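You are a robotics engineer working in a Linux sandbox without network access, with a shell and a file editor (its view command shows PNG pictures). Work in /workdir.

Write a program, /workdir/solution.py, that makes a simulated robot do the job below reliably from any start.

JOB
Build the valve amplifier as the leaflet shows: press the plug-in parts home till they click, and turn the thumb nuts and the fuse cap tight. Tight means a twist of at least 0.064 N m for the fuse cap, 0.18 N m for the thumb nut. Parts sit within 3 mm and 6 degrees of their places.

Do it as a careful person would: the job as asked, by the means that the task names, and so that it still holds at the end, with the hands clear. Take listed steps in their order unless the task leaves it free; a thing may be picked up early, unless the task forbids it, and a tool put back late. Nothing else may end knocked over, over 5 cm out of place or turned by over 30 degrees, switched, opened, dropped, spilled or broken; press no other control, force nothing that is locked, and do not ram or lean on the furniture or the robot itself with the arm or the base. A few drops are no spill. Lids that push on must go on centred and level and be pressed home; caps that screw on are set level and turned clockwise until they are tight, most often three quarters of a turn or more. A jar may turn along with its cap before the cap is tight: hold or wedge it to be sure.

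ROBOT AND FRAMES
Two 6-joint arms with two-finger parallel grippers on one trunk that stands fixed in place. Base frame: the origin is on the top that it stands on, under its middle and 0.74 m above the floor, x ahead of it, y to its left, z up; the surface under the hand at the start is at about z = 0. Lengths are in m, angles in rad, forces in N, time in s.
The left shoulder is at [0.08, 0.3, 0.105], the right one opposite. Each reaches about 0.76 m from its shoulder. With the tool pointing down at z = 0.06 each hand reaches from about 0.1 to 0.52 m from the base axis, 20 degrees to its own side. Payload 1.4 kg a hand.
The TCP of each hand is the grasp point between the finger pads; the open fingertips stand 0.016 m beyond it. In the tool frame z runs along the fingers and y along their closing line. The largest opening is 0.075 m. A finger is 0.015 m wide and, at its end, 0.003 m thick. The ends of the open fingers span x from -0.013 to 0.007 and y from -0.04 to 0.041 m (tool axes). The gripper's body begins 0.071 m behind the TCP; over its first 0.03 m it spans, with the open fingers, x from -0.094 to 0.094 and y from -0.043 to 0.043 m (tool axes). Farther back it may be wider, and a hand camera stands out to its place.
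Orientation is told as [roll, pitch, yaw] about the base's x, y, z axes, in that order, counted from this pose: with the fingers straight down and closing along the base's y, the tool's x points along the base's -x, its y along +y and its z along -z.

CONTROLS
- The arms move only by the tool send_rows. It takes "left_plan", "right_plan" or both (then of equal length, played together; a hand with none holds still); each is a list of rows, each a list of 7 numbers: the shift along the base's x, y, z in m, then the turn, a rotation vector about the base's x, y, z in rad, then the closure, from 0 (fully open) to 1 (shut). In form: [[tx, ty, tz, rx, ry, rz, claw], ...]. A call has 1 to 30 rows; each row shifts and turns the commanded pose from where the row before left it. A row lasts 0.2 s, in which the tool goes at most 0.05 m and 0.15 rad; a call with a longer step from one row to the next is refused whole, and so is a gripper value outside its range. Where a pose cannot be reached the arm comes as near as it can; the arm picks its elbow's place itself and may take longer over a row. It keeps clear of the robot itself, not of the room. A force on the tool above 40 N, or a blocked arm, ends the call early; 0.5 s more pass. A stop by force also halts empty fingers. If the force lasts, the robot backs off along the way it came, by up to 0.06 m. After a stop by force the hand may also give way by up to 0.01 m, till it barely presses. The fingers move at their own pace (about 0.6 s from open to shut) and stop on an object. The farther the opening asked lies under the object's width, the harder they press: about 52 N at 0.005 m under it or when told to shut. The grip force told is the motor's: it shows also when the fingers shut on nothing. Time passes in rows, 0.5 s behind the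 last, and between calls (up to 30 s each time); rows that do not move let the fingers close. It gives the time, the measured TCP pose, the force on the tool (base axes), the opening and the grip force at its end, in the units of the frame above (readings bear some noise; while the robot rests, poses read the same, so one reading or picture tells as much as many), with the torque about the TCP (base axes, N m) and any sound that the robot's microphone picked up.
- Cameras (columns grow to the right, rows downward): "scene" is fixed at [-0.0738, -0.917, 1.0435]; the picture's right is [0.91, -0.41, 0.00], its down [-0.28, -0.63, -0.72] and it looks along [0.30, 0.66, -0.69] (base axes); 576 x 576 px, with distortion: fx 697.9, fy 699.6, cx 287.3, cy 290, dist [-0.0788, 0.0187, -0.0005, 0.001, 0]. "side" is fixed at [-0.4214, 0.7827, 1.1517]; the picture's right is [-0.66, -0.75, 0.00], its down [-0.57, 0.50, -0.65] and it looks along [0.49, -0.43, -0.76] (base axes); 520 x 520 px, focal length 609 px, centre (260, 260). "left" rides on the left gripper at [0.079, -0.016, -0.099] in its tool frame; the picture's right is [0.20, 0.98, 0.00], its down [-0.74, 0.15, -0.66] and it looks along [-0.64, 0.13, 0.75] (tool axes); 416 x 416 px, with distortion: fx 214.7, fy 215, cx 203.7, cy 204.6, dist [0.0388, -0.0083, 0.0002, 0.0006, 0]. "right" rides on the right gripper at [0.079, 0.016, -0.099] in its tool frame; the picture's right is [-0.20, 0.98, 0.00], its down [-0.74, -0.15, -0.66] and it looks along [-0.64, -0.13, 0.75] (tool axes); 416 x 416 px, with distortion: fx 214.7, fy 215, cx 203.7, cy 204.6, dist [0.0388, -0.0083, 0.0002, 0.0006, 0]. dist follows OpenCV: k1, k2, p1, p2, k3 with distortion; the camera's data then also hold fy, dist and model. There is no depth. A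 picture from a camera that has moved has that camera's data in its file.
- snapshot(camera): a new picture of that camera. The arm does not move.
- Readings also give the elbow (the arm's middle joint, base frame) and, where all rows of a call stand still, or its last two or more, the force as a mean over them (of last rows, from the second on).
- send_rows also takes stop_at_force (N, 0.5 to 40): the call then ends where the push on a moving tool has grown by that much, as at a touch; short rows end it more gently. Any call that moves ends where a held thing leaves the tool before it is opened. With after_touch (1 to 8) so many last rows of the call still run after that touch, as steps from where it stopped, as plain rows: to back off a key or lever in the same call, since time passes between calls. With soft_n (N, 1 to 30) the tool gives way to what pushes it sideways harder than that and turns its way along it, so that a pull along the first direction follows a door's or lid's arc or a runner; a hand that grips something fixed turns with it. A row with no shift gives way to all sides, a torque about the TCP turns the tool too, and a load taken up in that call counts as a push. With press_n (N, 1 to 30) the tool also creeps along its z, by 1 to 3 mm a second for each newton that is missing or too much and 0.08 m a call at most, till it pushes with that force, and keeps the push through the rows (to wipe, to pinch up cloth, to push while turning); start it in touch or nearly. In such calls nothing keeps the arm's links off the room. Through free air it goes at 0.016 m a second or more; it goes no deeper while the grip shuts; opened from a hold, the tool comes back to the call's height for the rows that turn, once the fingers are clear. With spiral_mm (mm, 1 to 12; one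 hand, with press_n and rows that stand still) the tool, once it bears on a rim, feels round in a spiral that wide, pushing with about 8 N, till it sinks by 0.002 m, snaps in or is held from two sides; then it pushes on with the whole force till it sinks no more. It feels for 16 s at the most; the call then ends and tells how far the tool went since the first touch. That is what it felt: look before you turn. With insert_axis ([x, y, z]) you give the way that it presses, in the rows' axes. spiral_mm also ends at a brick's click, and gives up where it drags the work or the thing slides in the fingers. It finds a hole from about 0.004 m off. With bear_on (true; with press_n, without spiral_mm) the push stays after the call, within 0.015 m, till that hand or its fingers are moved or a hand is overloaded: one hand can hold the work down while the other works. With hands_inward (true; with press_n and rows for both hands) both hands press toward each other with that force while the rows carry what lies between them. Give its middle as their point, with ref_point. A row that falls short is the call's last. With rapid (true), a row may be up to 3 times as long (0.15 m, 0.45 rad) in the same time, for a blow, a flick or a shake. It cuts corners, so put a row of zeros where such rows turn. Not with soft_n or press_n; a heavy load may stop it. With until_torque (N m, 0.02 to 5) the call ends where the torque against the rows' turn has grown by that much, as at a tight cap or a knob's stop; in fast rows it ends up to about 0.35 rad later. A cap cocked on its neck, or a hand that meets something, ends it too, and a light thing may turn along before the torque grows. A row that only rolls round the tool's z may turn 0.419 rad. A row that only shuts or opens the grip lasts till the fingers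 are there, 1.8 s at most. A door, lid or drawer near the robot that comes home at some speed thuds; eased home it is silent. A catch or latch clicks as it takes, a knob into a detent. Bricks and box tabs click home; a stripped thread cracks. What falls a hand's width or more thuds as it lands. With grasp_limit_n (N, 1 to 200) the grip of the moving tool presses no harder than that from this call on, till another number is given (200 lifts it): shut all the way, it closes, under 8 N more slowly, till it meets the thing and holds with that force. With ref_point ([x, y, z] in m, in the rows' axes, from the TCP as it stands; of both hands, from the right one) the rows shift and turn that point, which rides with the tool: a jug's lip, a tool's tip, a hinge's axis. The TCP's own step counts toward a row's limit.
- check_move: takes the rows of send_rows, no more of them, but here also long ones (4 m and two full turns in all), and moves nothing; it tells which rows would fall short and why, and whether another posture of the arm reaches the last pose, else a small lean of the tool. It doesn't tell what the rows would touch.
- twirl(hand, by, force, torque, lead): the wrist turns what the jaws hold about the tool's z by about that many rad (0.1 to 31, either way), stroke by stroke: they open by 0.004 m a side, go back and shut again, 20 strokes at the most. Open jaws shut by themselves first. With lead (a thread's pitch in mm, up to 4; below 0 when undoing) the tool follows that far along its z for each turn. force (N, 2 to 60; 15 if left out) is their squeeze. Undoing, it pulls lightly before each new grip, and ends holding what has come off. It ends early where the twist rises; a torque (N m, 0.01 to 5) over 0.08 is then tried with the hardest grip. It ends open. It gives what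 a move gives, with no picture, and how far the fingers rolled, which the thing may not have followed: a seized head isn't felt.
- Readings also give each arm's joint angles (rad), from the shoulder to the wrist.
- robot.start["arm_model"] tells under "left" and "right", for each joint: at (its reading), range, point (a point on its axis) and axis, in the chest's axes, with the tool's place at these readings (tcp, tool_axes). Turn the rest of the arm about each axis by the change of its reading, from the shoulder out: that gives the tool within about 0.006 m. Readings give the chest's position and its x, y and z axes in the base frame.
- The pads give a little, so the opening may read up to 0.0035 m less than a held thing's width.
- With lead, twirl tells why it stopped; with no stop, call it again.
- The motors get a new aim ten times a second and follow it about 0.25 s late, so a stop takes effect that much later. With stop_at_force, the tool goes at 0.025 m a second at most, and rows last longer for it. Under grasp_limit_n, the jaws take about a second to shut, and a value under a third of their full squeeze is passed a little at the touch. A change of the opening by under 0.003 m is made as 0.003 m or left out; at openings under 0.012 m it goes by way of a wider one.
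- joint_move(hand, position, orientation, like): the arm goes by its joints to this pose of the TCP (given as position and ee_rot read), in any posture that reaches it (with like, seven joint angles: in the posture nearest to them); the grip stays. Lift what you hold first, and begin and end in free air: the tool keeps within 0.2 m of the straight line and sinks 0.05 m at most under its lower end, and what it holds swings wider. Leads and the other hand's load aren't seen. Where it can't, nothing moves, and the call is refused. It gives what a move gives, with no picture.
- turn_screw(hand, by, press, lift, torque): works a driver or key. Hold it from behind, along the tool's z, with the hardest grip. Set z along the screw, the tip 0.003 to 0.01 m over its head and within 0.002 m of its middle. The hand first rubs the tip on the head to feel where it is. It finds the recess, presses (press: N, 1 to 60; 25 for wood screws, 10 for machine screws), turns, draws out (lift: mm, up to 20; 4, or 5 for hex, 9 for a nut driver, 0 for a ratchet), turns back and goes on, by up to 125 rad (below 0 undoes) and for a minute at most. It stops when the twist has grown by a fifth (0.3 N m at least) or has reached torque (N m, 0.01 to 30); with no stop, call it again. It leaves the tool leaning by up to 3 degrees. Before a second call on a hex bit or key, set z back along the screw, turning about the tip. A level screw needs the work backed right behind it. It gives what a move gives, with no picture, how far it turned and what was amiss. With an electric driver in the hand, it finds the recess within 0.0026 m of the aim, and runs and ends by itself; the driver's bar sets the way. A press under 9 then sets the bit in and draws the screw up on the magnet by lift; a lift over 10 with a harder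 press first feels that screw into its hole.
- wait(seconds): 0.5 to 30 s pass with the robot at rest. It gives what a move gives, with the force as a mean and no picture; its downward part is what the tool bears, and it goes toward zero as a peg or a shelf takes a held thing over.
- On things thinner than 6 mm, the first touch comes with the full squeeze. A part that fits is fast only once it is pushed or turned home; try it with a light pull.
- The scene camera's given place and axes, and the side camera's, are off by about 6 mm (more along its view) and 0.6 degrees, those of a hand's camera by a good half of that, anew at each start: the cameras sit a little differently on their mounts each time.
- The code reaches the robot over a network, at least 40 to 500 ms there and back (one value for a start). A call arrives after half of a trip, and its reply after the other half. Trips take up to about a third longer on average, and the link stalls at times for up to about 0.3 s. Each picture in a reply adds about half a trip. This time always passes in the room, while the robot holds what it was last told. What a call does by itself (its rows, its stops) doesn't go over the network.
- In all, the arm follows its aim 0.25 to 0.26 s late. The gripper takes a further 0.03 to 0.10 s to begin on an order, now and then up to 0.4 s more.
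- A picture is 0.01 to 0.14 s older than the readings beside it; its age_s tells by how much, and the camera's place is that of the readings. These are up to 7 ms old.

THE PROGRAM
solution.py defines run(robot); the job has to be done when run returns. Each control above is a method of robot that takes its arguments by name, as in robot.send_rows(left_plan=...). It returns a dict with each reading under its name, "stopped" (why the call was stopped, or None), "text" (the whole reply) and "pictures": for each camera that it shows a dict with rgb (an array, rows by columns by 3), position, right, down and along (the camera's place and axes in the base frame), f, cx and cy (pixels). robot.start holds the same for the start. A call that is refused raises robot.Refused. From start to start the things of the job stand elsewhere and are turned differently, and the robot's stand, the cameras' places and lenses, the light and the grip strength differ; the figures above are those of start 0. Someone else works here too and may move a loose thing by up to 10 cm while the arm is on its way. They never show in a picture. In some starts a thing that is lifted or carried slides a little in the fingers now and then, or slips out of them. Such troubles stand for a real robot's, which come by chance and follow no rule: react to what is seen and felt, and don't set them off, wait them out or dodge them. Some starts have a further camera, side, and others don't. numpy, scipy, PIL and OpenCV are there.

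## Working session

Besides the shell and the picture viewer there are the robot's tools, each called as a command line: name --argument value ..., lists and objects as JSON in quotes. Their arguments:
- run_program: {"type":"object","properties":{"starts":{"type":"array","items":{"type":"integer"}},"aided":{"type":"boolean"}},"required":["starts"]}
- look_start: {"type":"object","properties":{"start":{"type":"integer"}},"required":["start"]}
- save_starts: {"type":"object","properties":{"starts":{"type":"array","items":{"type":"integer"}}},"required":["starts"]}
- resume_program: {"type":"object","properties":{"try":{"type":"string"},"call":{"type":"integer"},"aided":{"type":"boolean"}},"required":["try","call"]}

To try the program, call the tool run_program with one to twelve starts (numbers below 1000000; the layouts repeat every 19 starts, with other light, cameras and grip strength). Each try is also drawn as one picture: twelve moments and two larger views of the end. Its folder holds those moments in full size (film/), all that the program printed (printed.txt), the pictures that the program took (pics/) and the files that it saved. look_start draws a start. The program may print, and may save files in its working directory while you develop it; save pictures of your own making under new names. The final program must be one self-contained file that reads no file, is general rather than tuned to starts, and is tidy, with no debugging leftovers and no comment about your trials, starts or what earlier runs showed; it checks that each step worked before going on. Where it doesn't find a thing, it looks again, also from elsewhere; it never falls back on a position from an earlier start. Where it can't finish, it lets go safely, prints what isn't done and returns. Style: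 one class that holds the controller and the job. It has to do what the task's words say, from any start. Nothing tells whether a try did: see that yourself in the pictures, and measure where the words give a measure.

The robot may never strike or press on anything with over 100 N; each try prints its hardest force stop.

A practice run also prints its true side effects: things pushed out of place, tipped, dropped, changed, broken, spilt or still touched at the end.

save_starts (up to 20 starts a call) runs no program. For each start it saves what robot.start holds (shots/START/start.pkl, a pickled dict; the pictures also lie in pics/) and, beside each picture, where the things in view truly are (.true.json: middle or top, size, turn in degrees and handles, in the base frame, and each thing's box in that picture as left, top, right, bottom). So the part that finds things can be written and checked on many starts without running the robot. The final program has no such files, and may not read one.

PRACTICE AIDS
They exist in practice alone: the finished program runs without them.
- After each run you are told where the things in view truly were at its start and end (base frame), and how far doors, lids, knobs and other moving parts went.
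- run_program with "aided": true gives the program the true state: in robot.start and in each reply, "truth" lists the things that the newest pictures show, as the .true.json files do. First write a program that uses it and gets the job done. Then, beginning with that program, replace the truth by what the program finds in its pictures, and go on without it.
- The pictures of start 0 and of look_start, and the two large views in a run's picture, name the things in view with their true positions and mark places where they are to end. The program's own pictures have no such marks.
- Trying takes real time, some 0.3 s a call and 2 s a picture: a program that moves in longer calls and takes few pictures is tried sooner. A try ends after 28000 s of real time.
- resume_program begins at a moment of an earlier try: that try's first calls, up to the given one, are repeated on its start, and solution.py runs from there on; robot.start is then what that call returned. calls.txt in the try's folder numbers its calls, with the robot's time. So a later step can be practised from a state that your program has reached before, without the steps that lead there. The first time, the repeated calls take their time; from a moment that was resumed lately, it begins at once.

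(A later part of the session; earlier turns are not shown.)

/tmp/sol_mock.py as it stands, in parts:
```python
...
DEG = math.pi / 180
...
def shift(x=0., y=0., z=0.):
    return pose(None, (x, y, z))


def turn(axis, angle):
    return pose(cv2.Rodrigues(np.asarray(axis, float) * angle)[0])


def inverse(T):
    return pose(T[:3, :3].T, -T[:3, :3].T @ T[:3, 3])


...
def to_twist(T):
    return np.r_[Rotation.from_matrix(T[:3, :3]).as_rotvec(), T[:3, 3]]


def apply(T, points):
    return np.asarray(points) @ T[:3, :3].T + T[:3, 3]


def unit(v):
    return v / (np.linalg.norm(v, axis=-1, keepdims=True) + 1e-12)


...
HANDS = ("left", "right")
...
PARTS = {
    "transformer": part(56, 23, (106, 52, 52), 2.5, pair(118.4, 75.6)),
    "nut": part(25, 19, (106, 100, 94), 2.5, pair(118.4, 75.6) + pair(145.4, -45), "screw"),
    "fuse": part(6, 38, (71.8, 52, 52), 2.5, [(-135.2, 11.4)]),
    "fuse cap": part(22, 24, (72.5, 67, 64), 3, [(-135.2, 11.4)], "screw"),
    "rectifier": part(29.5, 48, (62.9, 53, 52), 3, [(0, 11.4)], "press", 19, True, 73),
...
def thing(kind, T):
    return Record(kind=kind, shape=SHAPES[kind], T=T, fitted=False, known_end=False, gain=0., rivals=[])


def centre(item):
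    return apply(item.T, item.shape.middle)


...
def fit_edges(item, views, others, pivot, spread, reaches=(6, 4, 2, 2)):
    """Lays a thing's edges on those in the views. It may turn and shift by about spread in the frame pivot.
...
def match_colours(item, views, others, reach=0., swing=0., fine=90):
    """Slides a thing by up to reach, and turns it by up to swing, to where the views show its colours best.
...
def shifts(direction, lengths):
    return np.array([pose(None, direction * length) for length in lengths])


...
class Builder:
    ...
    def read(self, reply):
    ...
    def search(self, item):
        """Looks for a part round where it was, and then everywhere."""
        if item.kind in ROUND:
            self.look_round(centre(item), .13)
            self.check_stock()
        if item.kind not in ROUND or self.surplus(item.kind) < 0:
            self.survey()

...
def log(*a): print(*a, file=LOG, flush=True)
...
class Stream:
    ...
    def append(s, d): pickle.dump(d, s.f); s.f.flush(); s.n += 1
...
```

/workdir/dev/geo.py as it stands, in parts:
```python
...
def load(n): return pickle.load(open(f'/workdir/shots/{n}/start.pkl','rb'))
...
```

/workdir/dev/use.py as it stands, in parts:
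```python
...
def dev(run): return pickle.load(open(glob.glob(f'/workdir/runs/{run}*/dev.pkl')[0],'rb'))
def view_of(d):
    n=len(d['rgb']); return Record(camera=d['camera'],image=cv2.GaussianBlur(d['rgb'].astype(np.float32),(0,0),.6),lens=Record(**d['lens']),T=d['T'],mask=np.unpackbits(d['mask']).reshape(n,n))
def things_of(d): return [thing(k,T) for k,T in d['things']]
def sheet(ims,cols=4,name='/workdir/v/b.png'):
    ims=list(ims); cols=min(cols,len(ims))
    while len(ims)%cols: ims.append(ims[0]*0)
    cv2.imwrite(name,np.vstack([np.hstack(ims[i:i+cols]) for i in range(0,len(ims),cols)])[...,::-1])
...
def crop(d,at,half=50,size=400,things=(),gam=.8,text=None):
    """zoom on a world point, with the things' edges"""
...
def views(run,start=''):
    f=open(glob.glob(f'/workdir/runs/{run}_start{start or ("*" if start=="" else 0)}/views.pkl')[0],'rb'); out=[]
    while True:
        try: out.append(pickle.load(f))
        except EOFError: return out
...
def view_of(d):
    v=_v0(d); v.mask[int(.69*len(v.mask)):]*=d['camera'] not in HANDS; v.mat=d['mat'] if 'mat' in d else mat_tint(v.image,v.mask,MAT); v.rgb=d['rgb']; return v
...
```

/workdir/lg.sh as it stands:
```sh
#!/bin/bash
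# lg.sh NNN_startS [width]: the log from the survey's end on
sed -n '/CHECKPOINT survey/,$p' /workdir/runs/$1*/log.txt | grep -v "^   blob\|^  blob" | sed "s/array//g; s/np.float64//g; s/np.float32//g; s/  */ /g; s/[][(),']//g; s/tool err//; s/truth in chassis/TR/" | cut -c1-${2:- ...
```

View /workdir/v/b.png

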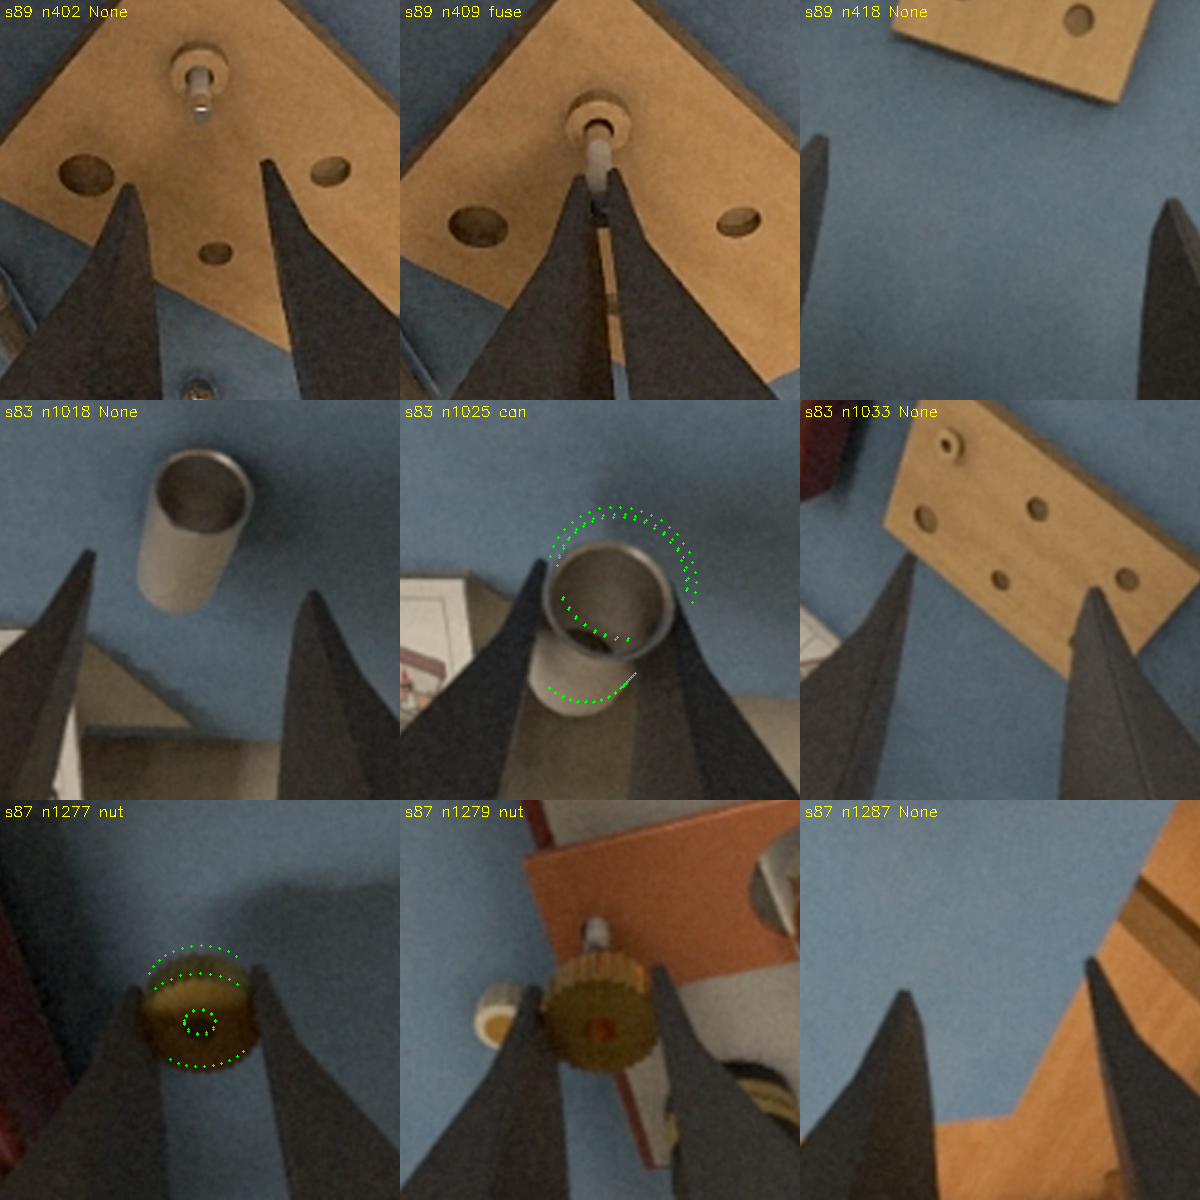

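```bash
cd /workdir; ./lg.sh 030_start94 170 | sed -n '/===== fuse 0/,/===== rectifier/p' | grep -v "stroke" | head -60; ./lg.sh 030_start90 170 | sed -n '/===== capacitor 1/,/===== input valve 0/p' | head -30
```

```text
===== fuse 0 t 967.8
CHECKPOINT fuse0 call 468
 fits fuse {left: 0 0.4 right: 0 inf}
 route fuse left 0.4
 rack fuse -0. 0. 0.3 -1.1 -2. -2.9 0.93 250
 pick fit fuse  0. 0. -0. -0. -0.1 -0.1 0.45 31
 in hand fuse  0. -0.1 0. -0.2 -0.2 -0.  0.60 15
 bring fuse 0.5
 sight left -0.1 -0.6 1. 3.6 2.7 3.  0.71 431
 in hand fuse  0.1 -0.3 0. -0.7 -0.2 -0.4 0.64 14
 sight left  0. -0.1 0. 0.8 0.8 0.8 0.71 402
 in hand fuse  0.2 -0.4 0. -0.8 -0.6 -0.3 0.50 14
set down n 488 mid  1.3 3.5 87.  TR None F  3.8 -3. 14.1 M  1. -3. 2. w 4.9 stops so far: 2 the hardest at 44 N
2.0N -1.4 -0.3 0.32.0N -4.7 1.3 0.13.2N 3.2 -1.7 0.01.3N -1.8 0.2 -3.1lower n 497 mid  0.1 0.4 68.  TR None F  4.3 -1.8 8.1 M  4. -1. -2. w 4.9 stops so far: 2 the hardes
felt True n 497 mid  0.1 0.4 68.  TR None F  4.3 -1.8 8.1 M  4. -1. -2. w 4.9 stops so far: 2 the hardest at 44 N
 -135. 13. 68. 0 154.0 0.052 0.084
===== fuse cap 0 t 1011.7
CHECKPOINT fusecap0 call 501
 fits fuse cap {left: 0 0.0 right: 0 inf}
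 route fuse cap None inf
 relay fuse cap right 0.0
 locate fuse cap 3.39 1.0
 pick fit fuse cap -0. 0. -0. 0. 0.4 -0.2 0.75 73
 in hand fuse cap -0. -0. 0. -0.9 -0.3 0.3 0.66 29
 spot fuse cap 2.6 44 0
 route fuse cap left 2.7
TROUBLE n 516 out of the left arms reach do_step do_step fetch pick_up look_from travel
===== fuse cap 0 t 1059.3
 fits fuse cap {left: 0 0.0 right: 0 inf}
 route fuse cap left 6.0
 relay fuse cap right 0.0
 locate fuse cap 3.74 1.0
 pick fit fuse cap -0. -0. 0. -0.2 -0.1 -0.1 0.86 73
 in hand fuse cap -0. 0.2 0. -1.2 -0.3 0.3 0.93 27
 spot fuse cap 0.0 31 0
 route fuse cap left 0.0
 locate fuse cap 3.64 1.0
 pick fit fuse cap  0. 0. -0. 0.9 0.1 -0.2 0.88 73
 in hand fuse cap -0. 0.1 0. 0.2 0.2 1.4 0.83 41
 bring fuse cap 0.0
 sight left -0.3 -0.6 1. 3. 2.5 2.8 0.72 379
 in hand fuse cap -0.1 -0.2 0. 0.6 0.1 0.3 0.78 41
 sight left  0.1 -0. 0.1 1.1 0.5 0.9 0.72 357
 in hand fuse cap -0.1 -0.1 0. 0.6 0.2 0.3 0.66 38
set down n 565 mid  0.1 -0.1 79.6 TR None F  5.6 -1.2 8.5 M -15. 0. 0. w 21.6 stops so far: 2 the hardest at 44 N
felt True n 567 mid -0.3 -0.6 78.8 TR None F  5.1 -1.9 15.6 M  9. 25. 1. w 21.6 stops so far: 2 the hardest at 44 N
 sight left  0.3 0.2 0.1 -0.3 0.6 -0.5 0.73 241
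 -135. 13. 76. 0 165.0 0.064 0.088
===== rectifier 0 t 1234.5
===== capacitor 1 t 1202.1
CHECKPOINT capacitor1 call 621
 fits capacitor {left: 0 inf right: 0 0.2}
 route capacitor left 0.5
 ends capacitor 2.2931486356531745
 route capacitor left 0.5
 locate capacitor 1.58 1.0
 pick fit capacitor -0. 0. 1.7 0.5 2.3 0.2 0.48 194
 in hand capacitor  0. 0.7 0.2 1.7 0.5 -1.5 0.56 160
 TEXT n 638 send_rows stopped in row 7 left hand: the held thing left the tool; the commanded pose is now the measured one
TROUBLE n 638 the left arm was stopped: stopped in row 7 left hand: the held thing left the tool; the commanded pose is now the measured one do_step do_step fetch hand_ov
===== capacitor 1 t 1268.6
 fits capacitor {left: 0 inf right: 0 0.2}
 route capacitor left 1.3
 ends capacitor 2.0436952231572616
 route capacitor left 1.2
 locate capacitor 0.61 1.0
 pick fit capacitor  0. 0. -0.7 0.5 -0.4 -0.5 0.35 200
 in hand capacitor  0.2 0.6 0.7 -0.4 0.6 0.6 0.35 158
 in hand capacitor  0.3 0.2 0.9 -0.2 0.7 0.5 0.54 157
 spare capacitor 0.022
 in hand capacitor  0. -1.4 -0. 0.4 0.2 3.3 0.44 129
 bring capacitor 0.4
 sight right -0.1 -0.1 0.3 0.8 -1.1 -1.7 0.66 337
 in hand capacitor -0.2 0.6 -0. 0.2 0.1 1.7 0.47 130
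 sight right -0.1 -0.2 0.1 0.3 -0.2 -0.  0.67 324
 in hand capacitor -0.3 4.4 0. 2.5 0.1 1.2 0.41 133
set down n 691 mid -2.3 -1.9 88.5 TR None F -0.8 -0.7 8.9 M -2. 20. 2. w 33.6 
2.0N 5.2 -0.8 -1.12.0N -3.3 -0.3 -0.81.3N 1.8 0.5 -0.72.0N -5.9 -1.0 -0.51.8N 5.0 1.7 -1.41.3N -2.9 -0.3 -0.71.3N 5.1 2.7 -1.31.5N -2.9 -0.9 -0.80.8N 1.3 0.6 -0.91.7N -6.
felt True n 707 mid  2.2 3.5 79.8 TR None F 3.8 0. 8.8 M -5. 2. 9. w 33.6 
```

```bash
cd /workdir; cat > /tmp/a2.py <<'E'
exec(open('/workdir/dev/use.py').read())
import re
for s,ns in ((84,(555,)),(90,(892,)),(92,(883,)),(93,(203,611,1332))):
    L=dev(f'030_start{s}')['lags']
    for n in ns:
        print('--',s,n)
        for l in L:
            if n-5<l['n']<=n: print(l['n'],l['hand'],'q',l['m1'].round(2).tolist(),'err(mrad)',l['err']*1e3,'F',l['F'],l['done'])
E
python3 /tmp/a2.py; for s in 84 90 92 93; do ./lg.sh 030_start$s 150 | grep -B3 "TROUBLE.*in the way"; done
```

```text
-- 84 555
552 right q [1.4, 0.74, 1.19, 0.43, 0.04, -0.09] err(mrad) [  1.  123.  -96.3  -1.1  25.3  15.9] F [ -1.5 -10.2  -1.2] True
553 right q [1.4, 0.74, 1.19, 0.43, 0.04, -0.09] err(mrad) [   1.6  134.2 -107.3   -1.4   24.9   16.4] F [ -2.2 -10.8  -0.4] True
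554 right q [1.4, 0.74, 1.19, 0.43, 0.04, -0.09] err(mrad) [   1.6  134.  -106.9   -1.5   23.9   16.4] F [-0.8 -9.7 -0.5] True
555 right q [1.4, 0.74, 1.19, 0.43, 0.04, -0.09] err(mrad) [   1.6  134.  -106.8   -1.7   23.9   16.4] F [-1.6 -9.4 -1. ] True
-- 90 892
889 right q [-0.51, -0.36, 1.55, 1.2, 0.0, -0.02] err(mrad) [-0.1  2.6 -7.1  9.5 13.5  9.2] F [ 3.3 -1.   4. ] True
890 left q [-0.22, -0.48, 2.5, 0.7, -0.32, 0.62] err(mrad) [ 13.7  13.4  -5.3  -8.4 -20.9  24.6] F [3.6 1.7 1.6] True
892 left q [-0.28, -0.33, 2.56, 0.48, -0.31, 0.57] err(mrad) [  0.4   6.8   3.7 -26.8  -0.1   5.6] F [-6.   4.4 17.5] True
-- 92 883
880 right q [1.4, 0.71, 1.26, 0.51, -0.07, 0.7] err(mrad) [  1.9  36.5 -18.1 -19.2 -10.7  19. ] F [ -2.  -10.6  -0.5] True
881 right q [1.4, 0.72, 1.26, 0.51, -0.07, 0.7] err(mrad) [  1.5  45.1 -24.8 -22.1 -10.5  18.7] F [-1.6 -9.7 -0.5] True
882 right q [1.4, 0.72, 1.26, 0.51, -0.07, 0.7] err(mrad) [  1.5  44.9 -24.4 -22.3 -10.5  18.6] F [-2.2 -9.8 -1.5] True
883 right q [1.4, 0.72, 1.26, 0.51, -0.07, 0.7] err(mrad) [  1.5  44.9 -24.4 -22.3 -10.5  18.6] F [-1.4 -9.  -0.7] True
-- 93 203
200 right q [-0.01, 0.94, 0.86, 0.81, 0.05, -0.01] err(mrad) [  1.3   9.3 -14.7   9.6   1.9  -1.6] F [-12.8   1.2  -1.6] True
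201 right q [-0.01, 0.96, 0.85, 0.81, 0.04, -0.01] err(mrad) [-0.  -1.6  4.4  2.1  0.3 -0.6] F [-12.7  -0.7  -1.8] True
202 right q [-0.01, 0.95, 0.86, 0.81, 0.05, -0.01] err(mrad) [-0.1 -0.8 -4.8  2.  -0.4 -0.1] F [ 8.  -0.7  1.6] True
203 right q [-0.01, 0.96, 0.83, 0.81, 0.05, -0.01] err(mrad) [ 0.4 -7.3 29.3 -3.7 -0.5  0.5] F [-14.6   0.7  -1.8] True
-- 93 611
607 left q [0.12, 0.5, 1.28, 1.27, -0.29, 1.51] err(mrad) [-3.7  4.6 -9.5 12.4 -0.5  3.1] F [-3.7 -0.6 -0.2] True
609 left q [-0.31, 0.42, 1.58, 1.2, 0.02, 1.8] err(mrad) [ 0.2 -2.2  1.4 -2.2  4.9  0.5] F [ 7.2 -2.7  1.1] True
611 left q [-0.32, 0.43, 1.7, 1.07, 0.04, 1.81] err(mrad) [  7.3  12.5  19.8 -34.4 -16.6   9.7] F [-0.5 -4.5 23.5] True
-- 93 1332
1329 left q [-0.75, 1.04, 0.67, 1.26, -0.14, 0.55] err(mrad) [ -2.1 -35.6  54.6 -19.5  -0.9  -0.4] F [-3.2  2.7 -1.7] True
1330 left q [-0.75, 1.03, 0.7, 1.25, -0.14, 0.55] err(mrad) [ 0.5  2.1 -4.9 11.  -0.3  3.9] F [10.2 -8.7  1.3] True
1331 left q [-0.75, 1.01, 0.73, 1.24, -0.14, 0.55] err(mrad) [ -0.7  13.1 -25.4  10.2   0.   -0.6] F [ 9.9 -9.1  0.3] True
1332 left q [-0.75, 1.03, 0.69, 1.24, -0.14, 0.55] err(mrad) [  0.5 -10.2  32.6  -5.3   0.8   0.4] F [-10.8   9.3  -1.9] True
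 route rectifier right 2.6
 locate rectifier 0.96 1.0
 pick fit rectifier  0. -0. 3.3 -2.2 -6.5 -0.6 0.51 130
TROUBLE n 555 something is in the way of the right hand do_step do_step fetch pick_up close_in
 route output valve left 1.2
 locate output valve 1.87 1.0
 pick fit output valve  0. 0. -0. -1. 3. 0.1 0.50 107
TROUBLE n 892 something is in the way of the left hand do_step do_step fetch pick_up close_in
 route output valve right 4.8
 locate output valve 1.92 1.0
 pick fit output valve  0. -0. -1.5 -3.7 -4.3 -0.2 0.45 108
TROUBLE n 883 something is in the way of the right hand do_step do_step fetch pick_up close_in
 relay transformer right 0.8
 locate transformer 2.04 1.0
 pick fit transformer  0. 0. 0. -1.4 0.6 -1.2 0.73 249
TROUBLE n 203 something is in the way of the right hand do_step do_step fetch relay pick_up close_in
--
 route rectifier left 3.5
 locate rectifier 1.54 1.0
 pick fit rectifier  0. -0. -1. 1.5 1.6 -0.5 0.49 166
TROUBLE n 611 something is in the way of the left hand do_step do_step fetch pick_up close_in
--
 route nut left 2.0
 locate nut 3.17 1.0
 pick fit nut -0. 0. 0. -1. 0.6 0.  0.76 100
TROUBLE n 1332 something is in the way of the left hand do_step do_step fetch pick_up close_in
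```

```bash
cd /workdir; ./lg.sh 030_start94 170 | sed -n '/===== nut 1/,/===== fuse 0/p' | tail -32; sed -n '438,450p' runs/030_start94/calls_log.txt | cut -c1-250
```

```text
 route nut left 1.1
 locate nut 3.03 1.0
 pick fit nut  0. -0. 0. -0.2 -0.2 0.2 0.95 99
 in hand nut -0.1 -0.1 0. 0.8 0.1 -0.  0.91 68
 bring nut 1.3
 sight left -0.3 0.1 -0. 0.2 -1.8 0.2 0.55 656
 in hand nut -0. 0.1 0. 0.7 0.2 0.1 0.78 67
 sight left -0.1 -0.1 -0.1 -0.1 -1.2 0.3 0.57 653
 in hand nut -0. 0.1 0. 0.6 0.2 0.1 0.76 67
set down n 359 mid  0.9 -1.6 108.1 TR None F  4.6 -1.6 8.5 M -8. 5. 1. w 24.6 
felt True n 361 mid  0.1 -1.1 107.9 TR None F -1. -1.1 8.7 M  -1. -11. 0. w 24.3 
 strokes left 235  0. 180. 0. 0. 0. 19.
 sight left  0.3 0.3 -0.2 -0.3 1.4 1.  0.71 328
 stroke 230 done True err -0.8 -0.3 -0.7 -1.4 0. -0.5 F  4.6 -3.9 3.2 M 12. -4. 6. w 24.6 
 stroke 230 done True err -0.6 -0.1 -0.8 -1.6 0.2 -0.3 F  3.3 -2.8 5.4 M  -8. -12. 7. w 24.6 
 stroke 230 done True err -0.3 -0.1 -0.7 -1.5 0.6 -0.1 F  3.8 -1.8 3.6 M -14. -9. 11. w 24.6 
 stroke 230 done True err -0.5 -0.3 -0.6 -2.3 0.4 -0.6 F  2.6 -1.9 2.7 M -15. -6. 7. w 24.6 
 stroke 230 done True err -0.2 -0.2 -0.7 -2.4 0.3 -0.1 F  5.4 -3.2 0.4 M -7. 4. 7. w 24.6 
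 stroke 230 done True err -0.5 -0. -0.3 -2.4 0.3 0.1 F  3.3 -2.5 2.5 M 0. 7. 8. w 24.6 
 stroke 230 done True err  0. -0.3 -0.9 -2.2 0.8 -0.3 F  4.4 -2.8 -0.4 M -16. -16. 7. w 24.8 
 stroke 230 done True err -0.3 0.2 -0.6 -1.9 0.7 -0.5 F  5.7 -4.7 0.5 M 7. 9. 6. w 24.8 
 stroke 230 done True err  0.1 -0.2 -0.9 -2.6 0.6 -0.2 F  5.3 -2.7 0.4 M -17. -16. 11. w 24.6 
 stroke 120 done False err -0.8 0.8 0.6 -0.9 -0.9 0.3 F -0.9 0.1 0.8 M  -7. 14. -25. w 24.6 stopped in row 17 left hand: the torque grew by the amount asked; the commande
 TEXT n 443 send_rows stopped in row 28 left hand: the held thing left the tool; the commanded pose is now the measured one
 stroke 230 done False err  -1.6 -4.7 1. -18.1 0.6 -0.3 F -1.2 0.7 -0.4 M  0. -4. -2. w 0.0 stopped in row 28 left hand: the held thing left the tool; the commanded pose 
 TEXT n 446 send_rows stopped in row 14 left hand: the force on the tool passed its limit at 44 N the readings are from after the stop; the commanded pose is now the meas
 TEXT n 448 send_rows stopped in row 1 left hand: the force on the tool passed its limit at 40 N the readings are from after the stop; the commanded pose is now the measu
 stroke 230 done True err  3.1 1.1 -1.4 0.9 -10.7 -2.2 F 5. 0.8 4.2 M -4. 5. 6. w 0.0 
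 stroke 15 done False err  1.3 -0.6 2.5 -2.2 -4.9 -0.3 F  7.6 -0.7 4.3 M  10. 26. -28. w 24.6 stopped in row 4 left hand: the torque grew by the amount asked; the command
 stroke 20 done False err  0.7 -0.3 -0. -0.3 -4.8 -0.2 F  6.9 -0.4 4.3 M  15. 5. -23. w 24.6 stopped in row 8 left hand: the torque grew by the amount asked; the commande
 118. 74. 101. 0 144.0 0.094 0.108
===== fuse 0 t 967.8
438 t=889.7 send_rows {'left_plan': 1} None []
439 t=894.0 send_rows {'left_plan': 18} None []
440 t=895.0 send_rows {'left_plan': 2} None []
441 t=896.2 send_rows {'left_plan': 1, 'grasp_limit_n': 45} None []
442 t=906.4 send_rows {'left_plan': 30, 'until_torque': 0.25} None []
443 t=914.8 send_rows {'left_plan': 28, 'until_torque': 0.25} stopped in row 28 (left hand): the held thing left the tool; the commanded pose is now the measured one ['stopped in row 28 (left hand): the held thing left the tool; the commanded pose is
444 t=916.0 send_rows {'left_plan': 3} None []
445 t=917.1 send_rows {'left_plan': 1} None []
446 t=920.3 send_rows {'left_plan': 30} stopped in row 14 (left hand): the force on the tool passed its limit at 44 N (the readings are from after the stop); the commanded pose is now the measured one ['stops so far: 1, the hardest at 44 N', 'stopped
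447 t=921.5 send_rows {'left_plan': 20} None ['stops so far: 1, the hardest at 44 N']
448 t=922.5 send_rows {'left_plan': 1, 'grasp_limit_n': 45} stopped in row 1 (left hand): the force on the tool passed its limit at 40 N (the readings are from after the stop); the commanded pose is now the measured one ['stops so far: 2, the hardest
449 t=929.2 send_rows {'left_plan': 30, 'until_torque': 0.25} None ['stops so far: 2, the hardest at 44 N']
450 t=935.8 send_rows {'left_plan': 30, 'until_torque': 0.25} None ['stops so far: 2, the hardest at 44 N']
```

```bash
cd /workdir; ./lg.sh 030_start94 170 | sed -n '/===== rectifier 0/,/===== capacitor 0/p' | cut -c1-150 | head -110
```

```text
===== rectifier 0 t 1234.5
CHECKPOINT rectifier0 call 618
 fits rectifier {left: 3 1.3 right: 6 3.4}
 route rectifier right 2.2
 ends rectifier 0.8934796704791068
 route rectifier right 2.2
 locate rectifier 0.76 1.0
 pick fit rectifier  0. -0. 1.5 -0.5 -4.2 -1.3 0.33 116
 spare rectifier 0.04
 bring rectifier 0.1
 sight left 0.3 0.2 0. 0.6 0.3 0.8 0.68 391
 sight left  0.1 0. -0.1 -0.1 0.1 0.3 0.67 380
set down n 665 mid  1.4 2.5 93.8 TR None F  1.8 -2.1 1.8 M  1. 7. -2. w 30.5 stops so far: 2 the hardest at 44 N
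felt True n 668 mid  0.8 1.7 89.1 TR None F  2.4 -3.3 9.4 M  18. -33. -1. w 30.5 stops so far: 2 the hardest at 44 N
press 12 n 669 mid  0.2 1.8 88.5 TR None F  2.2 -3.9 12.3 M  19. -59. -8. w 30.5 stops so far: 2 the hardest at 44 N
press 18 n 670 mid -0.2 1.1 87.5 TR None F -2.5 0.6 14.5 M  21. -72. 0. w 30.5 stops so far: 2 the hardest at 44 N
press 23 n 671 mid -0.9 0.7 86.3 TR None F -8.9 -0.5 15.8 M  16. -192. 13. w 30.5 stops so far: 2 the hardest at 44 N
press 28 n 672 mid -1.3 -0. 84.8 TR None F -5.7 1.3 21.2 M  20. -130. 8. w 30.5 stops so far: 2 the hardest at 44 N
press 32 n 673 mid -2.4 -1.2 81.9 TR None F -5.3 -1.6 22.5 M  19. -136. 8. w 30.5 stops so far: 2 the hardest at 44 N
press 36 n 674 mid -2.4 -1. 79.3 TR None F -3.9 -3. 28.  M  29. -146. 6. w 30.5 stops so far: 2 the hardest at 44 N
 bring rectifier 0.1
 sight left  0.1 -0.2 0.1 0.3 0.8 0.1 0.69 389
 sight left  0.1 -0.1 0. -0.1 0.2 -0.2 0.66 384
set down n 696 mid  2.5 1.4 94.5 TR None F  1. -1.1 2.8 M 4. 5. 1. w 30.5 stops so far: 2 the hardest at 44 N
felt True n 700 mid  0.7 1.2 88.2 TR None F  2.2 -2.6 8.6 M  17. -31. 4. w 30.5 stops so far: 2 the hardest at 44 N
press 12 n 701 mid -0.4 1.4 87.1 TR None F -2.7 1.4 8.2 M  4. -48. 3. w 30.5 stops so far: 2 the hardest at 44 N
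press 18 n 702 mid -0.6 0.8 85.6 TR None F -4.1 2.2 12.4 M  11. -75. 9. w 30.5 stops so far: 2 the hardest at 44 N
press 23 n 703 mid -1.1 0.6 84.8 TR None F -2.8 -2.6 18.2 M  30. -118. 11. w 30.5 stops so far: 2 the hardest at 44 N
press 28 n 704 mid -2. -0.4 82.9 TR None F -3.9 -2.2 22.  M  48. -113. 8. w 30.5 stops so far: 2 the hardest at 44 N
press 32 n 705 mid -2.8 -1. 80.7 TR None F -3. -1.6 25.4 M  28. -118. 15. w 30.5 stops so far: 2 the hardest at 44 N
press 36 n 706 mid -2.5 -1.1 78.3 TR None F -6. 0.5 23.9 M  21. -128. 19. w 30.5 stops so far: 2 the hardest at 44 N
 bring rectifier 0.2
 sight left  0.1 0. -0. 0.4 0. 0.5 0.69 393
 sight left -0. -0.1 0.1 -0.3 0.3 -0.7 0.66 378
set down n 729 mid  1.1 3.3 94.8 TR None F -5.2 5.4 -2.6 M -5. 4. -3. w 30.5 stops so far: 2 the hardest at 44 N
felt True n 733 mid  0.5 1.5 88.4 TR None F  2.5 -3. 8.6 M  12. -30. 5. w 30.5 stops so far: 2 the hardest at 44 N
press 12 n 734 mid -0.4 1.6 87.5 TR None F -3. 1.6 8.9 M  3. -52. 5. w 30.5 stops so far: 2 the hardest at 44 N
press 18 n 735 mid -0.6 0.8 86.3 TR None F -5.3 1.8 11.2 M  6. -94. 1. w 30.5 stops so far: 2 the hardest at 44 N
press 23 n 736 mid -1.2 0.3 84.8 TR None F -3.8 0.3 18.1 M  15. -104. 3. w 30.5 stops so far: 2 the hardest at 44 N
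press 28 n 737 mid -2.7 -0.9 83.4 TR None F -4.2 -0.6 22.2 M  22. -122. 7. w 30.5 stops so far: 2 the hardest at 44 N
press 32 n 738 mid -2.8 -1.5 81.5 TR None F -1.9 -1.9 24.  M  27. -127. 6. w 30.5 stops so far: 2 the hardest at 44 N
press 36 n 739 mid -3.4 -1.6 78.4 TR None F -4.1 -2.6 25.4 M  32. -121. 3. w 30.5 stops so far: 2 the hardest at 44 N
 bring rectifier 0.1
 sight left  0.1 0. -0. -0.1 -0.2 0.5 0.68 390
 sight left -0.1 0. -0. 0.3 0.4 0.  0.65 380
set down n 763 mid  1.6 1.3 94.7 TR None F  1.8 -2.2 1.1 M 6. 3. 3. w 30.5 stops so far: 2 the hardest at 44 N
felt True n 767 mid  0.8 0. 88.9 TR None F  2.3 -3. 9.  M  15. -31. 6. w 30.5 stops so far: 2 the hardest at 44 N
press 12 n 768 mid  0.2 -0. 88.3 TR None F -4.5 2.7 4.8 M -17. -88. 22. w 30.5 stops so far: 2 the hardest at 44 N
press 18 n 769 mid -0.4 -0.4 87.2 TR None F -0.1 -0.9 14.9 M  9. -73. 24. w 30.5 stops so far: 2 the hardest at 44 N
press 23 n 770 mid -0.6 -1. 85.9 TR None F -1.8 -0.5 17.7 M  3. -99. 25. w 30.5 stops so far: 2 the hardest at 44 N
press 28 n 771 mid -1.8 -1. 85.  TR None F -4.6 1.5 21.1 M  7. -120. 21. w 30.5 stops so far: 2 the hardest at 44 N
press 32 n 772 mid -3. -1.8 82.4 TR None F -3.6 0.3 21.3 M  3. -143. 18. w 30.5 stops so far: 2 the hardest at 44 N
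press 36 n 773 mid -3. -1.6 79.3 TR None F -3.7 -1.6 26.6 M  23. -141. 17. w 30.5 stops so far: 2 the hardest at 44 N
TROUBLE n 775 the rectifier does not go into its place do_step do_step insert
 spot rectifier inf 299 -20
 spot rectifier 0.4 5 -35
===== rectifier 0 t 1468.0
 fits rectifier {left: 3 1.4 right: 6 3.4}
 route rectifier left 3.4
 ends rectifier 0.832425231607214
 route rectifier left 3.4
 locate rectifier 0.43 1.0
 pick fit rectifier -0. -0. 0.2 0.8 0.3 -0.1 0.29 167
 spare rectifier 0.04
 bring rectifier 0.4
 sight right  0.1 -0.3 0.9 -0.5 -1. -0.5 0.61 457
 sight right -0. -0. 0.2 0.1 -0.8 0.1 0.64 434
set down n 831 mid -0.1 -3.1 96.9 TR None F -0.1 0.5 3.7 M -2. 9. -6. w 30.5 stops so far: 2 the hardest at 44 N
felt True n 836 mid -0.7 0.2 88.6 TR None F -1. 0.8 2.4 M -5. -4. -2. w 30.5 stops so far: 2 the hardest at 44 N
press 12 n 837 mid  0.5 -2.6 84.4 TR None F 1. 1. 8.1 M  7. -18. 0. w 30.5 stops so far: 2 the hardest at 44 N
press 18 n 838 mid  0.4 -3.6 81.9 TR None F  2.3 0.8 18.2 M  11. -12. 12. w 30.5 heard: snap stops so far: 2 the hardest at 44 N
  0. 12. 95. 0 43.0 0.052 0.138
===== capacitor 0 t 1551.6
```

```bash
cd /workdir; cat > /tmp/a3.py <<'E'
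import re,glob
for f in sorted(glob.glob('/workdir/runs/030_*/log.txt')):
    s=f.split('start')[1][:2]; kind=None; out={}
    for l in open(f):
        if l.startswith('====='): kind=' '.join(l.split()[1:-3]); out.setdefault(kind,[]).append('|'); continue
        for m in re.finditer(r'(set down|felt \w+|press \d+) n \d+ mid \[\s*(\S+)\s+(\S+)\s+(\S+)\s*\].*?F \[\s*(\S+)\s+(\S+)\s+(\S+)\s*\](.*)',l):
            w=m[1]
            if w=='set down': out[kind].append('s%.0f/%.0f'%(float(m[4]),float(m[7])))
            elif w.startswith('felt'): out[kind].append('%s%.0f/%.0f'%(w[5],float(m[4]),float(m[7])))
            elif 'snap' in m[8]: out[kind].append('P%s@%.0f'%(w[6:],float(m[4])))
    for k in ('rectifier','input valve','output valve'):
        if k in out: print(s,k[:3],' '.join(out[k]))
E
python3 /tmp/a3.py | sort -k2,2 -s
```

```text
63 inp | s87/12 T81/15 | s83/6 T78/5 P18@72
80 inp | s96/13 F96/10 s96/13 F96/3 s96/13 F96/5 s96/10 F96/7 | s86/15 T81/13 P18@80 | s84/18 T80/15 P18@78
83 inp | s88/12 T81/20 s88/17 T83/14 P18@82 | s86/14 T81/15 P18@80
84 inp | s82/4 T78/-1 P18@69 | s89/16 T82/14
87 inp | s84/16 T78/17 | | s84/5 T80/-3 P23@72
88 inp | s91/10 F85/7 P18@84 | s86/15 T80/14 P18@79
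90 inp | s93/19 T88/9 | s88/17 T83/17 P23@82
92 inp | s84/10 T79/10 P18@77 | s85/17 T80/10 P18@78
93 inp | s82/5 T82/8 P23@77 | s84/10 T79/6 P23@77
94 inp | s81/8 F80/6 P18@78 | s83/13 T78/9 P23@76
63 out | s98/15 T94/11 P18@92 | | s105/8 F100/9 P23@99
80 out | s92/16 F92/6 P23@90 | s96/18 T90/16
83 out | s97/16 F98/7 s97/15 T92/17 P18@91 | s96/13 T92/8 P23@90
84 out | s97/4 T92/3 P18@86 | s98/17 F99/9 P18@98
87 out | s98/14 T92/17 P12@92 | s96/17 T92/11 P18@90
88 out | | s97/16 T92/11 P23@91 | s91/10 F90/15 P18@89
90 out | s91/16 F91/6 P18@90 | | s92/14 F92/9 P23@90
92 out | s100/13 T94/14 P18@94 | | s93/14 T88/8 P18@86
93 out | s96/3 T92/5 P18@86 | s98/12 T92/14 P18@92
94 out | s98/9 T92/17 P18@91 | s96/14 T91/9 P18@90
63 rec | s98/12 F98/10 P18@97
80 rec | s97/18 T98/11 P18@96
83 rec | s99/10 F98/-0 P28@87
84 rec | | s105/12 T95/14 P23@94
87 rec | s96/9 T96/6 s96/10 T96/9 s95/9 T95/9 P23@93
88 rec | s98/13 T98/5 P23@96
90 rec | s109/14 T99/14 P18@98
92 rec | s96/8 T96/8 P18@94
93 rec | | s96/14 T96/12 s95/10 T95/10 s95/10 T95/11 s95/8 T94/9 | s106/12 T96/13 P18@94
94 rec | s94/2 T89/9 s94/3 T88/9 s95/-3 T88/9 s95/1 T89/9 | s97/4 T89/2 P18@82
```

```bash
cd /workdir; cat > /tmp/a4.py <<'E'
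import re,glob,numpy as np
free={}
for f in sorted(glob.glob('/workdir/runs/030_*/log.txt')):
    s=f.split('start')[1][:2]; kind=None; out=[]
    for l in open(f):
        if l.startswith('====='): kind=' '.join(l.split()[1:-3]); continue
        if 'strokes' in l: out.append('\n   '+kind[:3]+':')
        m=re.search(r'stroke (\d+) done (\w+) err \[(.*?)\] F \[(.*?)\] M \[(.*?)\]',l)
        if m:
            e=[float(x) for x in m[3].split()]; M=[float(x) for x in m[5].split()]
            if m[2]=='True': free.setdefault(kind,[]).append((M[2],e[2],np.hypot(e[3],e[4])))
            else: out.append('%s°(%d,%.1f)'%(m[1],M[2],np.hypot(e[3],e[4])))
    print(s,' '.join(out).replace('\n   ','| '))
for k,v in free.items(): print(k,len(v),np.percentile(v,[0,1,10,50,90,99,100],axis=0).T.round(1))
E
python3 /tmp/a4.py
```

```text
63 | nut: 65°(-26,0.6) 30°(-32,0.3) | nut: 80°(-31,1.3) 10°(-18,0.5) | fus: 170°(-18,0.2) 5°(-21,0.7) | nut: 20°(-29,0.3) 50°(-22,0.6) 0°(-22,0.2) | nut: 115°(-20,1.2) 0°(-21,0.4)
80 | nut: 35°(-32,0.3) 20°(-16,0.6) | nut: 70°(-32,0.4) 20°(-23,1.4) | fus: 145°(-10,0.4) 0°(-20,1.2) | nut: 25°(-38,0.1) 10°(-19,1.4) | nut: 45°(-33,0.4) 0°(-37,0.7)
83 | nut: 60°(-37,1.5) 10°(-16,1.4) | nut: 165°(-28,1.0) 10°(-28,0.4) | fus: 130°(-19,0.8) 5°(-18,1.6) | nut: 20°(-36,1.0) 0°(-26,0.9) | nut: 20°(-33,0.5) 15°(-15,0.8)
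84 | nut: 75°(-29,1.1) 5°(-29,1.1) | nut: 15°(-36,0.8) 15°(-23,1.2) | fus: 30°(-18,1.0) 5°(-13,1.1) | nut: 120°(-28,1.2) 5°(-28,0.3) | nut: 20°(-27,0.2) 5°(-7,0.5)
87 | nut: 60°(-35,1.5) 0°(-18,0.4) | nut: 20°(-35,0.9) 0°(-21,1.4) | fus: 35°(-8,1.5) 40°(-5,1.7) 90°(0,0.5) 0°(-16,0.7) | nut: 215°(-31,1.2) 5°(-26,1.2) | nut: 75°(-28,1.1) 15°(-21,1.6)
88 | nut: 25°(-33,1.0) 10°(-10,1.2) | nut: 80°(-32,0.6) 10°(-18,0.3) | fus: 170°(-13,1.6) 10°(7,0.8) | nut: 190°(-33,1.7) 5°(-42,0.6) | nut: 155°(-21,1.7) 5°(-39,2.0)
89 | nut: 70°(-37,1.1) 5°(-35,0.7) | nut: 30°(-34,0.9) 10°(-22,0.6)
90 | nut: 90°(-26,0.8) 0°(-25,0.5) | nut: 130°(-38,1.2) 5°(-36,1.1) | fus: 150°(-19,0.4) 0°(-16,0.5)
91 | nut: 150°(-33,2.8) 15°(-21,0.4) | nut: | nut: | nut: | nut: | nut: | nut: | nut: | nut: | nut: | nut:
92 | nut: 85°(-29,0.7) 10°(-21,0.8) 5°(-28,0.3) | nut: 30°(-26,2.0) 10°(-18,1.3) | fus: 150°(-20,0.5) 0°(-22,1.0) | nut: 25°(-30,1.0) 5°(-25,0.8) | nut: 70°(-20,0.8) 5°(-22,0.6)
93 | nut: 70°(-11,1.0) 5°(-18,0.4) | nut: 25°(-35,0.4) 0°(-29,1.0) | fus: 130°(-17,1.4) 0°(-15,0.2) | nut: 165°(-17,0.4) 10°(-7,0.8) | nut: 30°(-25,1.1) 15°(-12,1.5)
94 | nut: 25°(-28,1.0) 0°(-18,0.3) | nut: 120°(-25,1.3) 230°(-2,18.1) 15°(-28,5.4) 20°(-23,4.8) | fus: 130°(-18,1.0) 5°(-16,1.2) | nut: 65°(-17,1.5) 5°(-25,0.3) | nut: 35°(-26,1.0) 25°(-15,0.6)
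nut 408 [[ 2.   3.   5.   8.  11.  14.  43. ]
 [-2.  -1.7 -1.2 -0.8 -0.4  0.   2.2]
 [ 0.1  0.2  0.4  1.2  2.5  4.5 10.7]]
fuse cap 41 [[ 1.   1.8  4.   6.   9.   9.6 10. ]
 [-1.1 -1.1 -1.  -0.5 -0.2  0.   0. ]
 [ 0.1  0.2  0.3  0.8  1.5  1.9  2. ]]
```

```bash
cd /workdir; sed -n '/===== can 1/,$p' runs/030_start90/log.txt | head -24 | cut -c1-170; grep -n -B8 -A12 "no camera" runs/030_start94/log.txt | cut -c1-170 | head -50; grep -h "M \[.* 43\.\]" runs/030_*/log.txt | grep stroke | cut -c1-200
```

```text
===== can 1 t 1965.0
CHECKPOINT can1 call 1041
   fits can {'left': (0, np.float64(inf)), 'right': (1, np.float64(1.1))}
   route can (None, inf)
TROUBLE n 1041 no camera gets a close view ['do_step', 'do_step', 'fetch', 'inspect', 'close_view']
  blob [ 459.6 -141.8] 1792 ('can', 2560, np.float64(1.91), 0)
  blob [ 496.9 -169.2] 836 ('nut', 1640, np.float64(2.94), 1)
===== can 1 t 1988.0
   fits can {'left': (0, np.float64(inf)), 'right': (1, np.float64(1.1))}
   route can (None, inf)
TROUBLE n 1055 no camera gets a close view ['do_step', 'do_step', 'fetch', 'inspect', 'close_view']
  blob [ 463.9 -141.2] 1540 ('can', 1899, np.float64(1.86), 0)
  blob [ 496.5 -168.5] 756 ('nut', 1600, np.float64(2.95), 1)
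===== can 1 t 2011.4
   fits can {'left': (0, np.float64(inf)), 'right': (1, np.float64(1.1))}
   route can (None, inf)
TROUBLE n 1066 no camera gets a close view ['do_step', 'do_step', 'fetch', 'inspect', 'close_view']
  blob [ 463.3 -140.5] 1652 ('can', 2168, np.float64(1.97), 0)
  blob [ 495.7 -169.1] 692 ('nut', 1572, np.float64(2.79), 1)
===== can 1 t 2033.0
   fits can {'left': (0, np.float64(inf)), 'right': (1, np.float64(1.1))}
   route can (None, inf)
TROUBLE n 1077 no camera gets a close view ['do_step', 'do_step', 'fetch', 'inspect', 'close_view']
  blob [ 461.8 -142. ] 1732 ('can', 1931, np.float64(1.93), 0)
262-felt True n 836 mid [-0.7  0.2 88.6] TR None F [-1.   0.8  2.4] M [-5. -4. -2.] w 30.5 ['stops so far: 2, the hardest at 44 N']
263-press 12 n 837 mid [ 0.5 -2.6 84.4] TR None F [1.  1.  8.1] M [  7. -18.   0.] w 30.5 ['stops so far: 2, the hardest at 44 N']
264-press 18 n 838 mid [ 0.4 -3.6 81.9] TR None F [ 2.3  0.8 18.2] M [ 11. -12.  12.] w 30.5 ['heard: snap', 'stops so far: 2, the hardest at 44 N']
265-    (array([ 0., 12., 95.]), 0, 43.0, [0.052, 0.138])
266-===== capacitor 0 t 1551.6
267-CHECKPOINT capacitor0 call 842
268-   fits capacitor {'left': (0, np.float64(1.2)), 'right': (2, np.float64(1.4))}
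269-   route capacitor ('left', np.float64(1.8))
270:TROUBLE n 845 no camera gets a close view ['do_step', 'do_step', 'fetch', 'inspect', 'close_view']
271-  blob [610.2 359.6] 2244 ('capacitor', 3076, np.float64(1.5), 0)
272-  blob [507.4 265.5] 1428 ('can', 1933, np.float64(1.35), 0)
273-  blob [638.4 370.1] 316 None
274-===== capacitor 0 t 1584.2
275-   fits capacitor {'left': (0, np.float64(1.2)), 'right': (2, np.float64(1.4))}
276-   route capacitor ('left', np.float64(1.8))
277:TROUBLE n 860 no camera gets a close view ['do_step', 'do_step', 'fetch', 'inspect', 'close_view']
278-  blob [610.6 358.5] 2352 ('capacitor', 3406, np.float64(1.68), 0)
279-  blob [507.7 263.9] 1448 ('can', 2042, np.float64(1.4), 0)
280-  blob [640.3 367.8] 292 None
281-===== capacitor 0 t 1604.7
282-   fits capacitor {'left': (0, np.float64(1.2)), 'right': (2, np.float64(1.4))}
283-   route capacitor ('left', np.float64(1.8))
284-   ends capacitor 0.5357482996718381
285-   route capacitor ('left', np.float64(1.8))
286-   locate capacitor (np.float64(0.83), np.float64(1.0))
287-   pick fit capacitor [-0.   0.  -1.5 -3.7 -1.8 -0.6] 0.50 114
288-   in hand capacitor [ 0.1  2.   0.2 -1.  -0.1  1.2] 0.71 49
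289-   in hand capacitor [ 0.1  1.6  0.2 -1.9 -0.6  0.9] 0.74 43
   stroke 230 done True err [ 0.2 -0.3  2.2  0.1 -0.4 -0.2] F [-0.3 -1.9 -0.3] M [  8. -19.  43.] w 24.5  
```

```bash
cd /workdir; cat > dev/ih2.py <<'E'
exec(open('/workdir/dev/use.py').read())
import os
if not os.path.exists('/workdir/dev/inhand2.pkl'):
    out=[]
    for p in sorted(glob.glob('/workdir/runs/028_start*')+glob.glob('/workdir/runs/030_start*')):
        run,s=p.split('/')[-1].split('_start')
        for d in views(run,int(s)):
            if d['camera'] in HANDS and d['arms'][d['camera']]['load']: d['start']=int(s); out.append(d)
    pickle.dump(out,open('/workdir/dev/inhand2.pkl','wb'))
IH=pickle.load(open('/workdir/dev/inhand2.pkl','rb'))
def case(i):
    d=IH[i]; a=d['arms'][d['camera']]; v=view_of(d); th=things_of(d); T=a['tool']@a['grip']; k=int(np.argmin([np.abs(t.T-T).sum() for t in th])); it=th.pop(k)
    return d,a,v,it,[t for t in th if t.kind not in('room','bases')]
def show(ids,Ts=None,size=270,cols=6,half=80):
    ims=[]
    for j,i in enumerate(ids):
        d,a,v,it,th=case(i)
        if Ts is not None: it.T=Ts[j]
        ims.append(crop(d,apply(a['tool'],[0,0,.012]) if abs(a['grip'][2,2])>.6 else centre(it),half,size,[it],text=f"{i} s{d['start']} n{d['n']}"))
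    sheet(ims,cols)
E
cat > /tmp/b1.py <<'E'
exec(open('/workdir/dev/ih2.py').read())
R=[]
for i in range(int(sys.argv[1]),len(IH),2):
    d,a,v,it,th=case(i)
    if PARTS[it.kind].glass: continue
    tool=a['tool']; pads=tool@shift(z=.008)
    def fit_from(motion,swing,slide):
        return fit_edges(thing(it.kind,pads@motion@shift(z=-.008)@a['grip']),[v],th,pads,[.01,swing,.01,slide,.0007,slide],(8,5,3,2))
    fit=fit_from(np.eye(4),.02,.0012)
    if fit.share<.4:
        fits=[fit_from(m@turn(Y,g*DEG),.1,.003) for g in range(-60,61,15) for m in shifts(unit(-tool[2,:3]*[1,0,1]),(0,.008,.016))]
        best=max(fits,key=lambda o:o.share*min(o.count,60)); dist=np.linalg.norm(to_twist(inverse(fit.T)@best.T)*([.03]*3+[1]*3))
        m0,m1=[match_colours(thing(it.kind,f.T),[v],th) for f in (fit,best)]
        R.append((i,d['start'],d['n'],it.kind,fit.share,fit.count,best.share,best.count,dist*1e3,m0.gain,m0.density,m1.gain,m1.density,best.T))
pickle.dump(R,open(f'/tmp/b1_{sys.argv[1]}.pkl','wb')); print(len(IH),len(R))
E
export OMP_NUM_THREADS=1 OPENBLAS_NUM_THREADS=1; python3 -c "exec(open('dev/ih2.py').read())"; python3 /tmp/b1.py 0 & python3 /tmp/b1.py 1; wait
cat > /tmp/b2.py <<'E'
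exec(open('/workdir/dev/ih2.py').read())
R=sorted(pickle.load(open('/tmp/b1_0.pkl','rb'))+pickle.load(open('/tmp/b1_1.pkl','rb')),key=lambda r:r[0])
F=[r for r in R if r[6]>r[4]+.2 and r[8]>5]
for r in F: print(*r[:4],'share %.2f/%d -> %.2f/%d dist %.0f gain %.0f (%.2f) -> %.0f (%.2f)'%r[4:13])
show([r[0] for r in F][:36],size=240,cols=6)
E
python3 /tmp/b2.py
```

```text
1682 46
1682 53
13 57 417 fuse share 0.07/15 -> 0.80/20 dist 25 gain 18 (0.40) -> 44 (1.23)
95 58 413 fuse share 0.29/17 -> 0.59/32 dist 19 gain 12 (0.29) -> 2 (0.02)
127 59 422 fuse share 0.29/17 -> 0.53/38 dist 18 gain -6 (-0.14) -> -35 (-0.42)
128 59 424 fuse share 0.07/15 -> 0.50/24 dist 45 gain 21 (0.47) -> 54 (0.45)
129 59 426 fuse share 0.20/15 -> 0.52/23 dist 21 gain 15 (0.40) -> 7 (0.12)
215 60 433 fuse share 0.24/21 -> 0.53/30 dist 19 gain 0 (0.01) -> -11 (-0.14)
217 60 437 fuse share 0.27/15 -> 0.60/20 dist 20 gain 13 (0.34) -> 8 (0.15)
419 62 1191 nut share 0.11/64 -> 0.35/66 dist 10 gain 675 (1.40) -> 685 (1.44)
452 63 609 capacitor share 0.13/136 -> 0.43/67 dist 33 gain 65 (0.04) -> 303 (0.17)
453 63 611 capacitor share 0.13/141 -> 0.78/144 dist 19 gain 2025 (1.14) -> 3899 (2.09)
494 63 1077 can share 0.12/66 -> 0.80/136 dist 31 gain 104 (0.08) -> 2103 (1.89)
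556 64 957 can share 0.22/101 -> 0.51/100 dist 12 gain 1761 (2.11) -> 1397 (2.07)
692 68 421 fuse share 0.31/13 -> 0.60/20 dist 8 gain -21 (-0.74) -> -38 (-0.82)
781 70 1062 can share 0.30/86 -> 0.68/77 dist 10 gain 571 (1.44) -> 666 (1.53)
803 63 418 fuse share 0.27/15 -> 0.71/17 dist 19 gain -12 (-0.46) -> -11 (-0.35)
888 80 484 fuse share 0.13/15 -> 0.46/28 dist 21 gain 27 (0.59) -> 24 (0.47)
1035 83 1025 can share 0.11/108 -> 0.67/108 dist 20 gain 875 (1.08) -> 1235 (1.94)
1042 83 1103 can share 0.25/110 -> 0.51/115 dist 16 gain 1449 (1.70) -> 1092 (1.65)
1223 87 1279 nut share 0.23/65 -> 0.50/48 dist 31 gain 653 (1.42) -> 457 (1.69)
1299 88 1128 can share 0.20/70 -> 0.46/99 dist 6 gain 2189 (1.72) -> 2427 (1.89)
1339 89 409 fuse share 0.29/21 -> 0.61/41 dist 24 gain 23 (0.35) -> 19 (0.28)
1678 94 1639 knob share 0.26/120 -> 0.46/50 dist 40 gain 1163 (1.90) -> 1033 (1.56)
```

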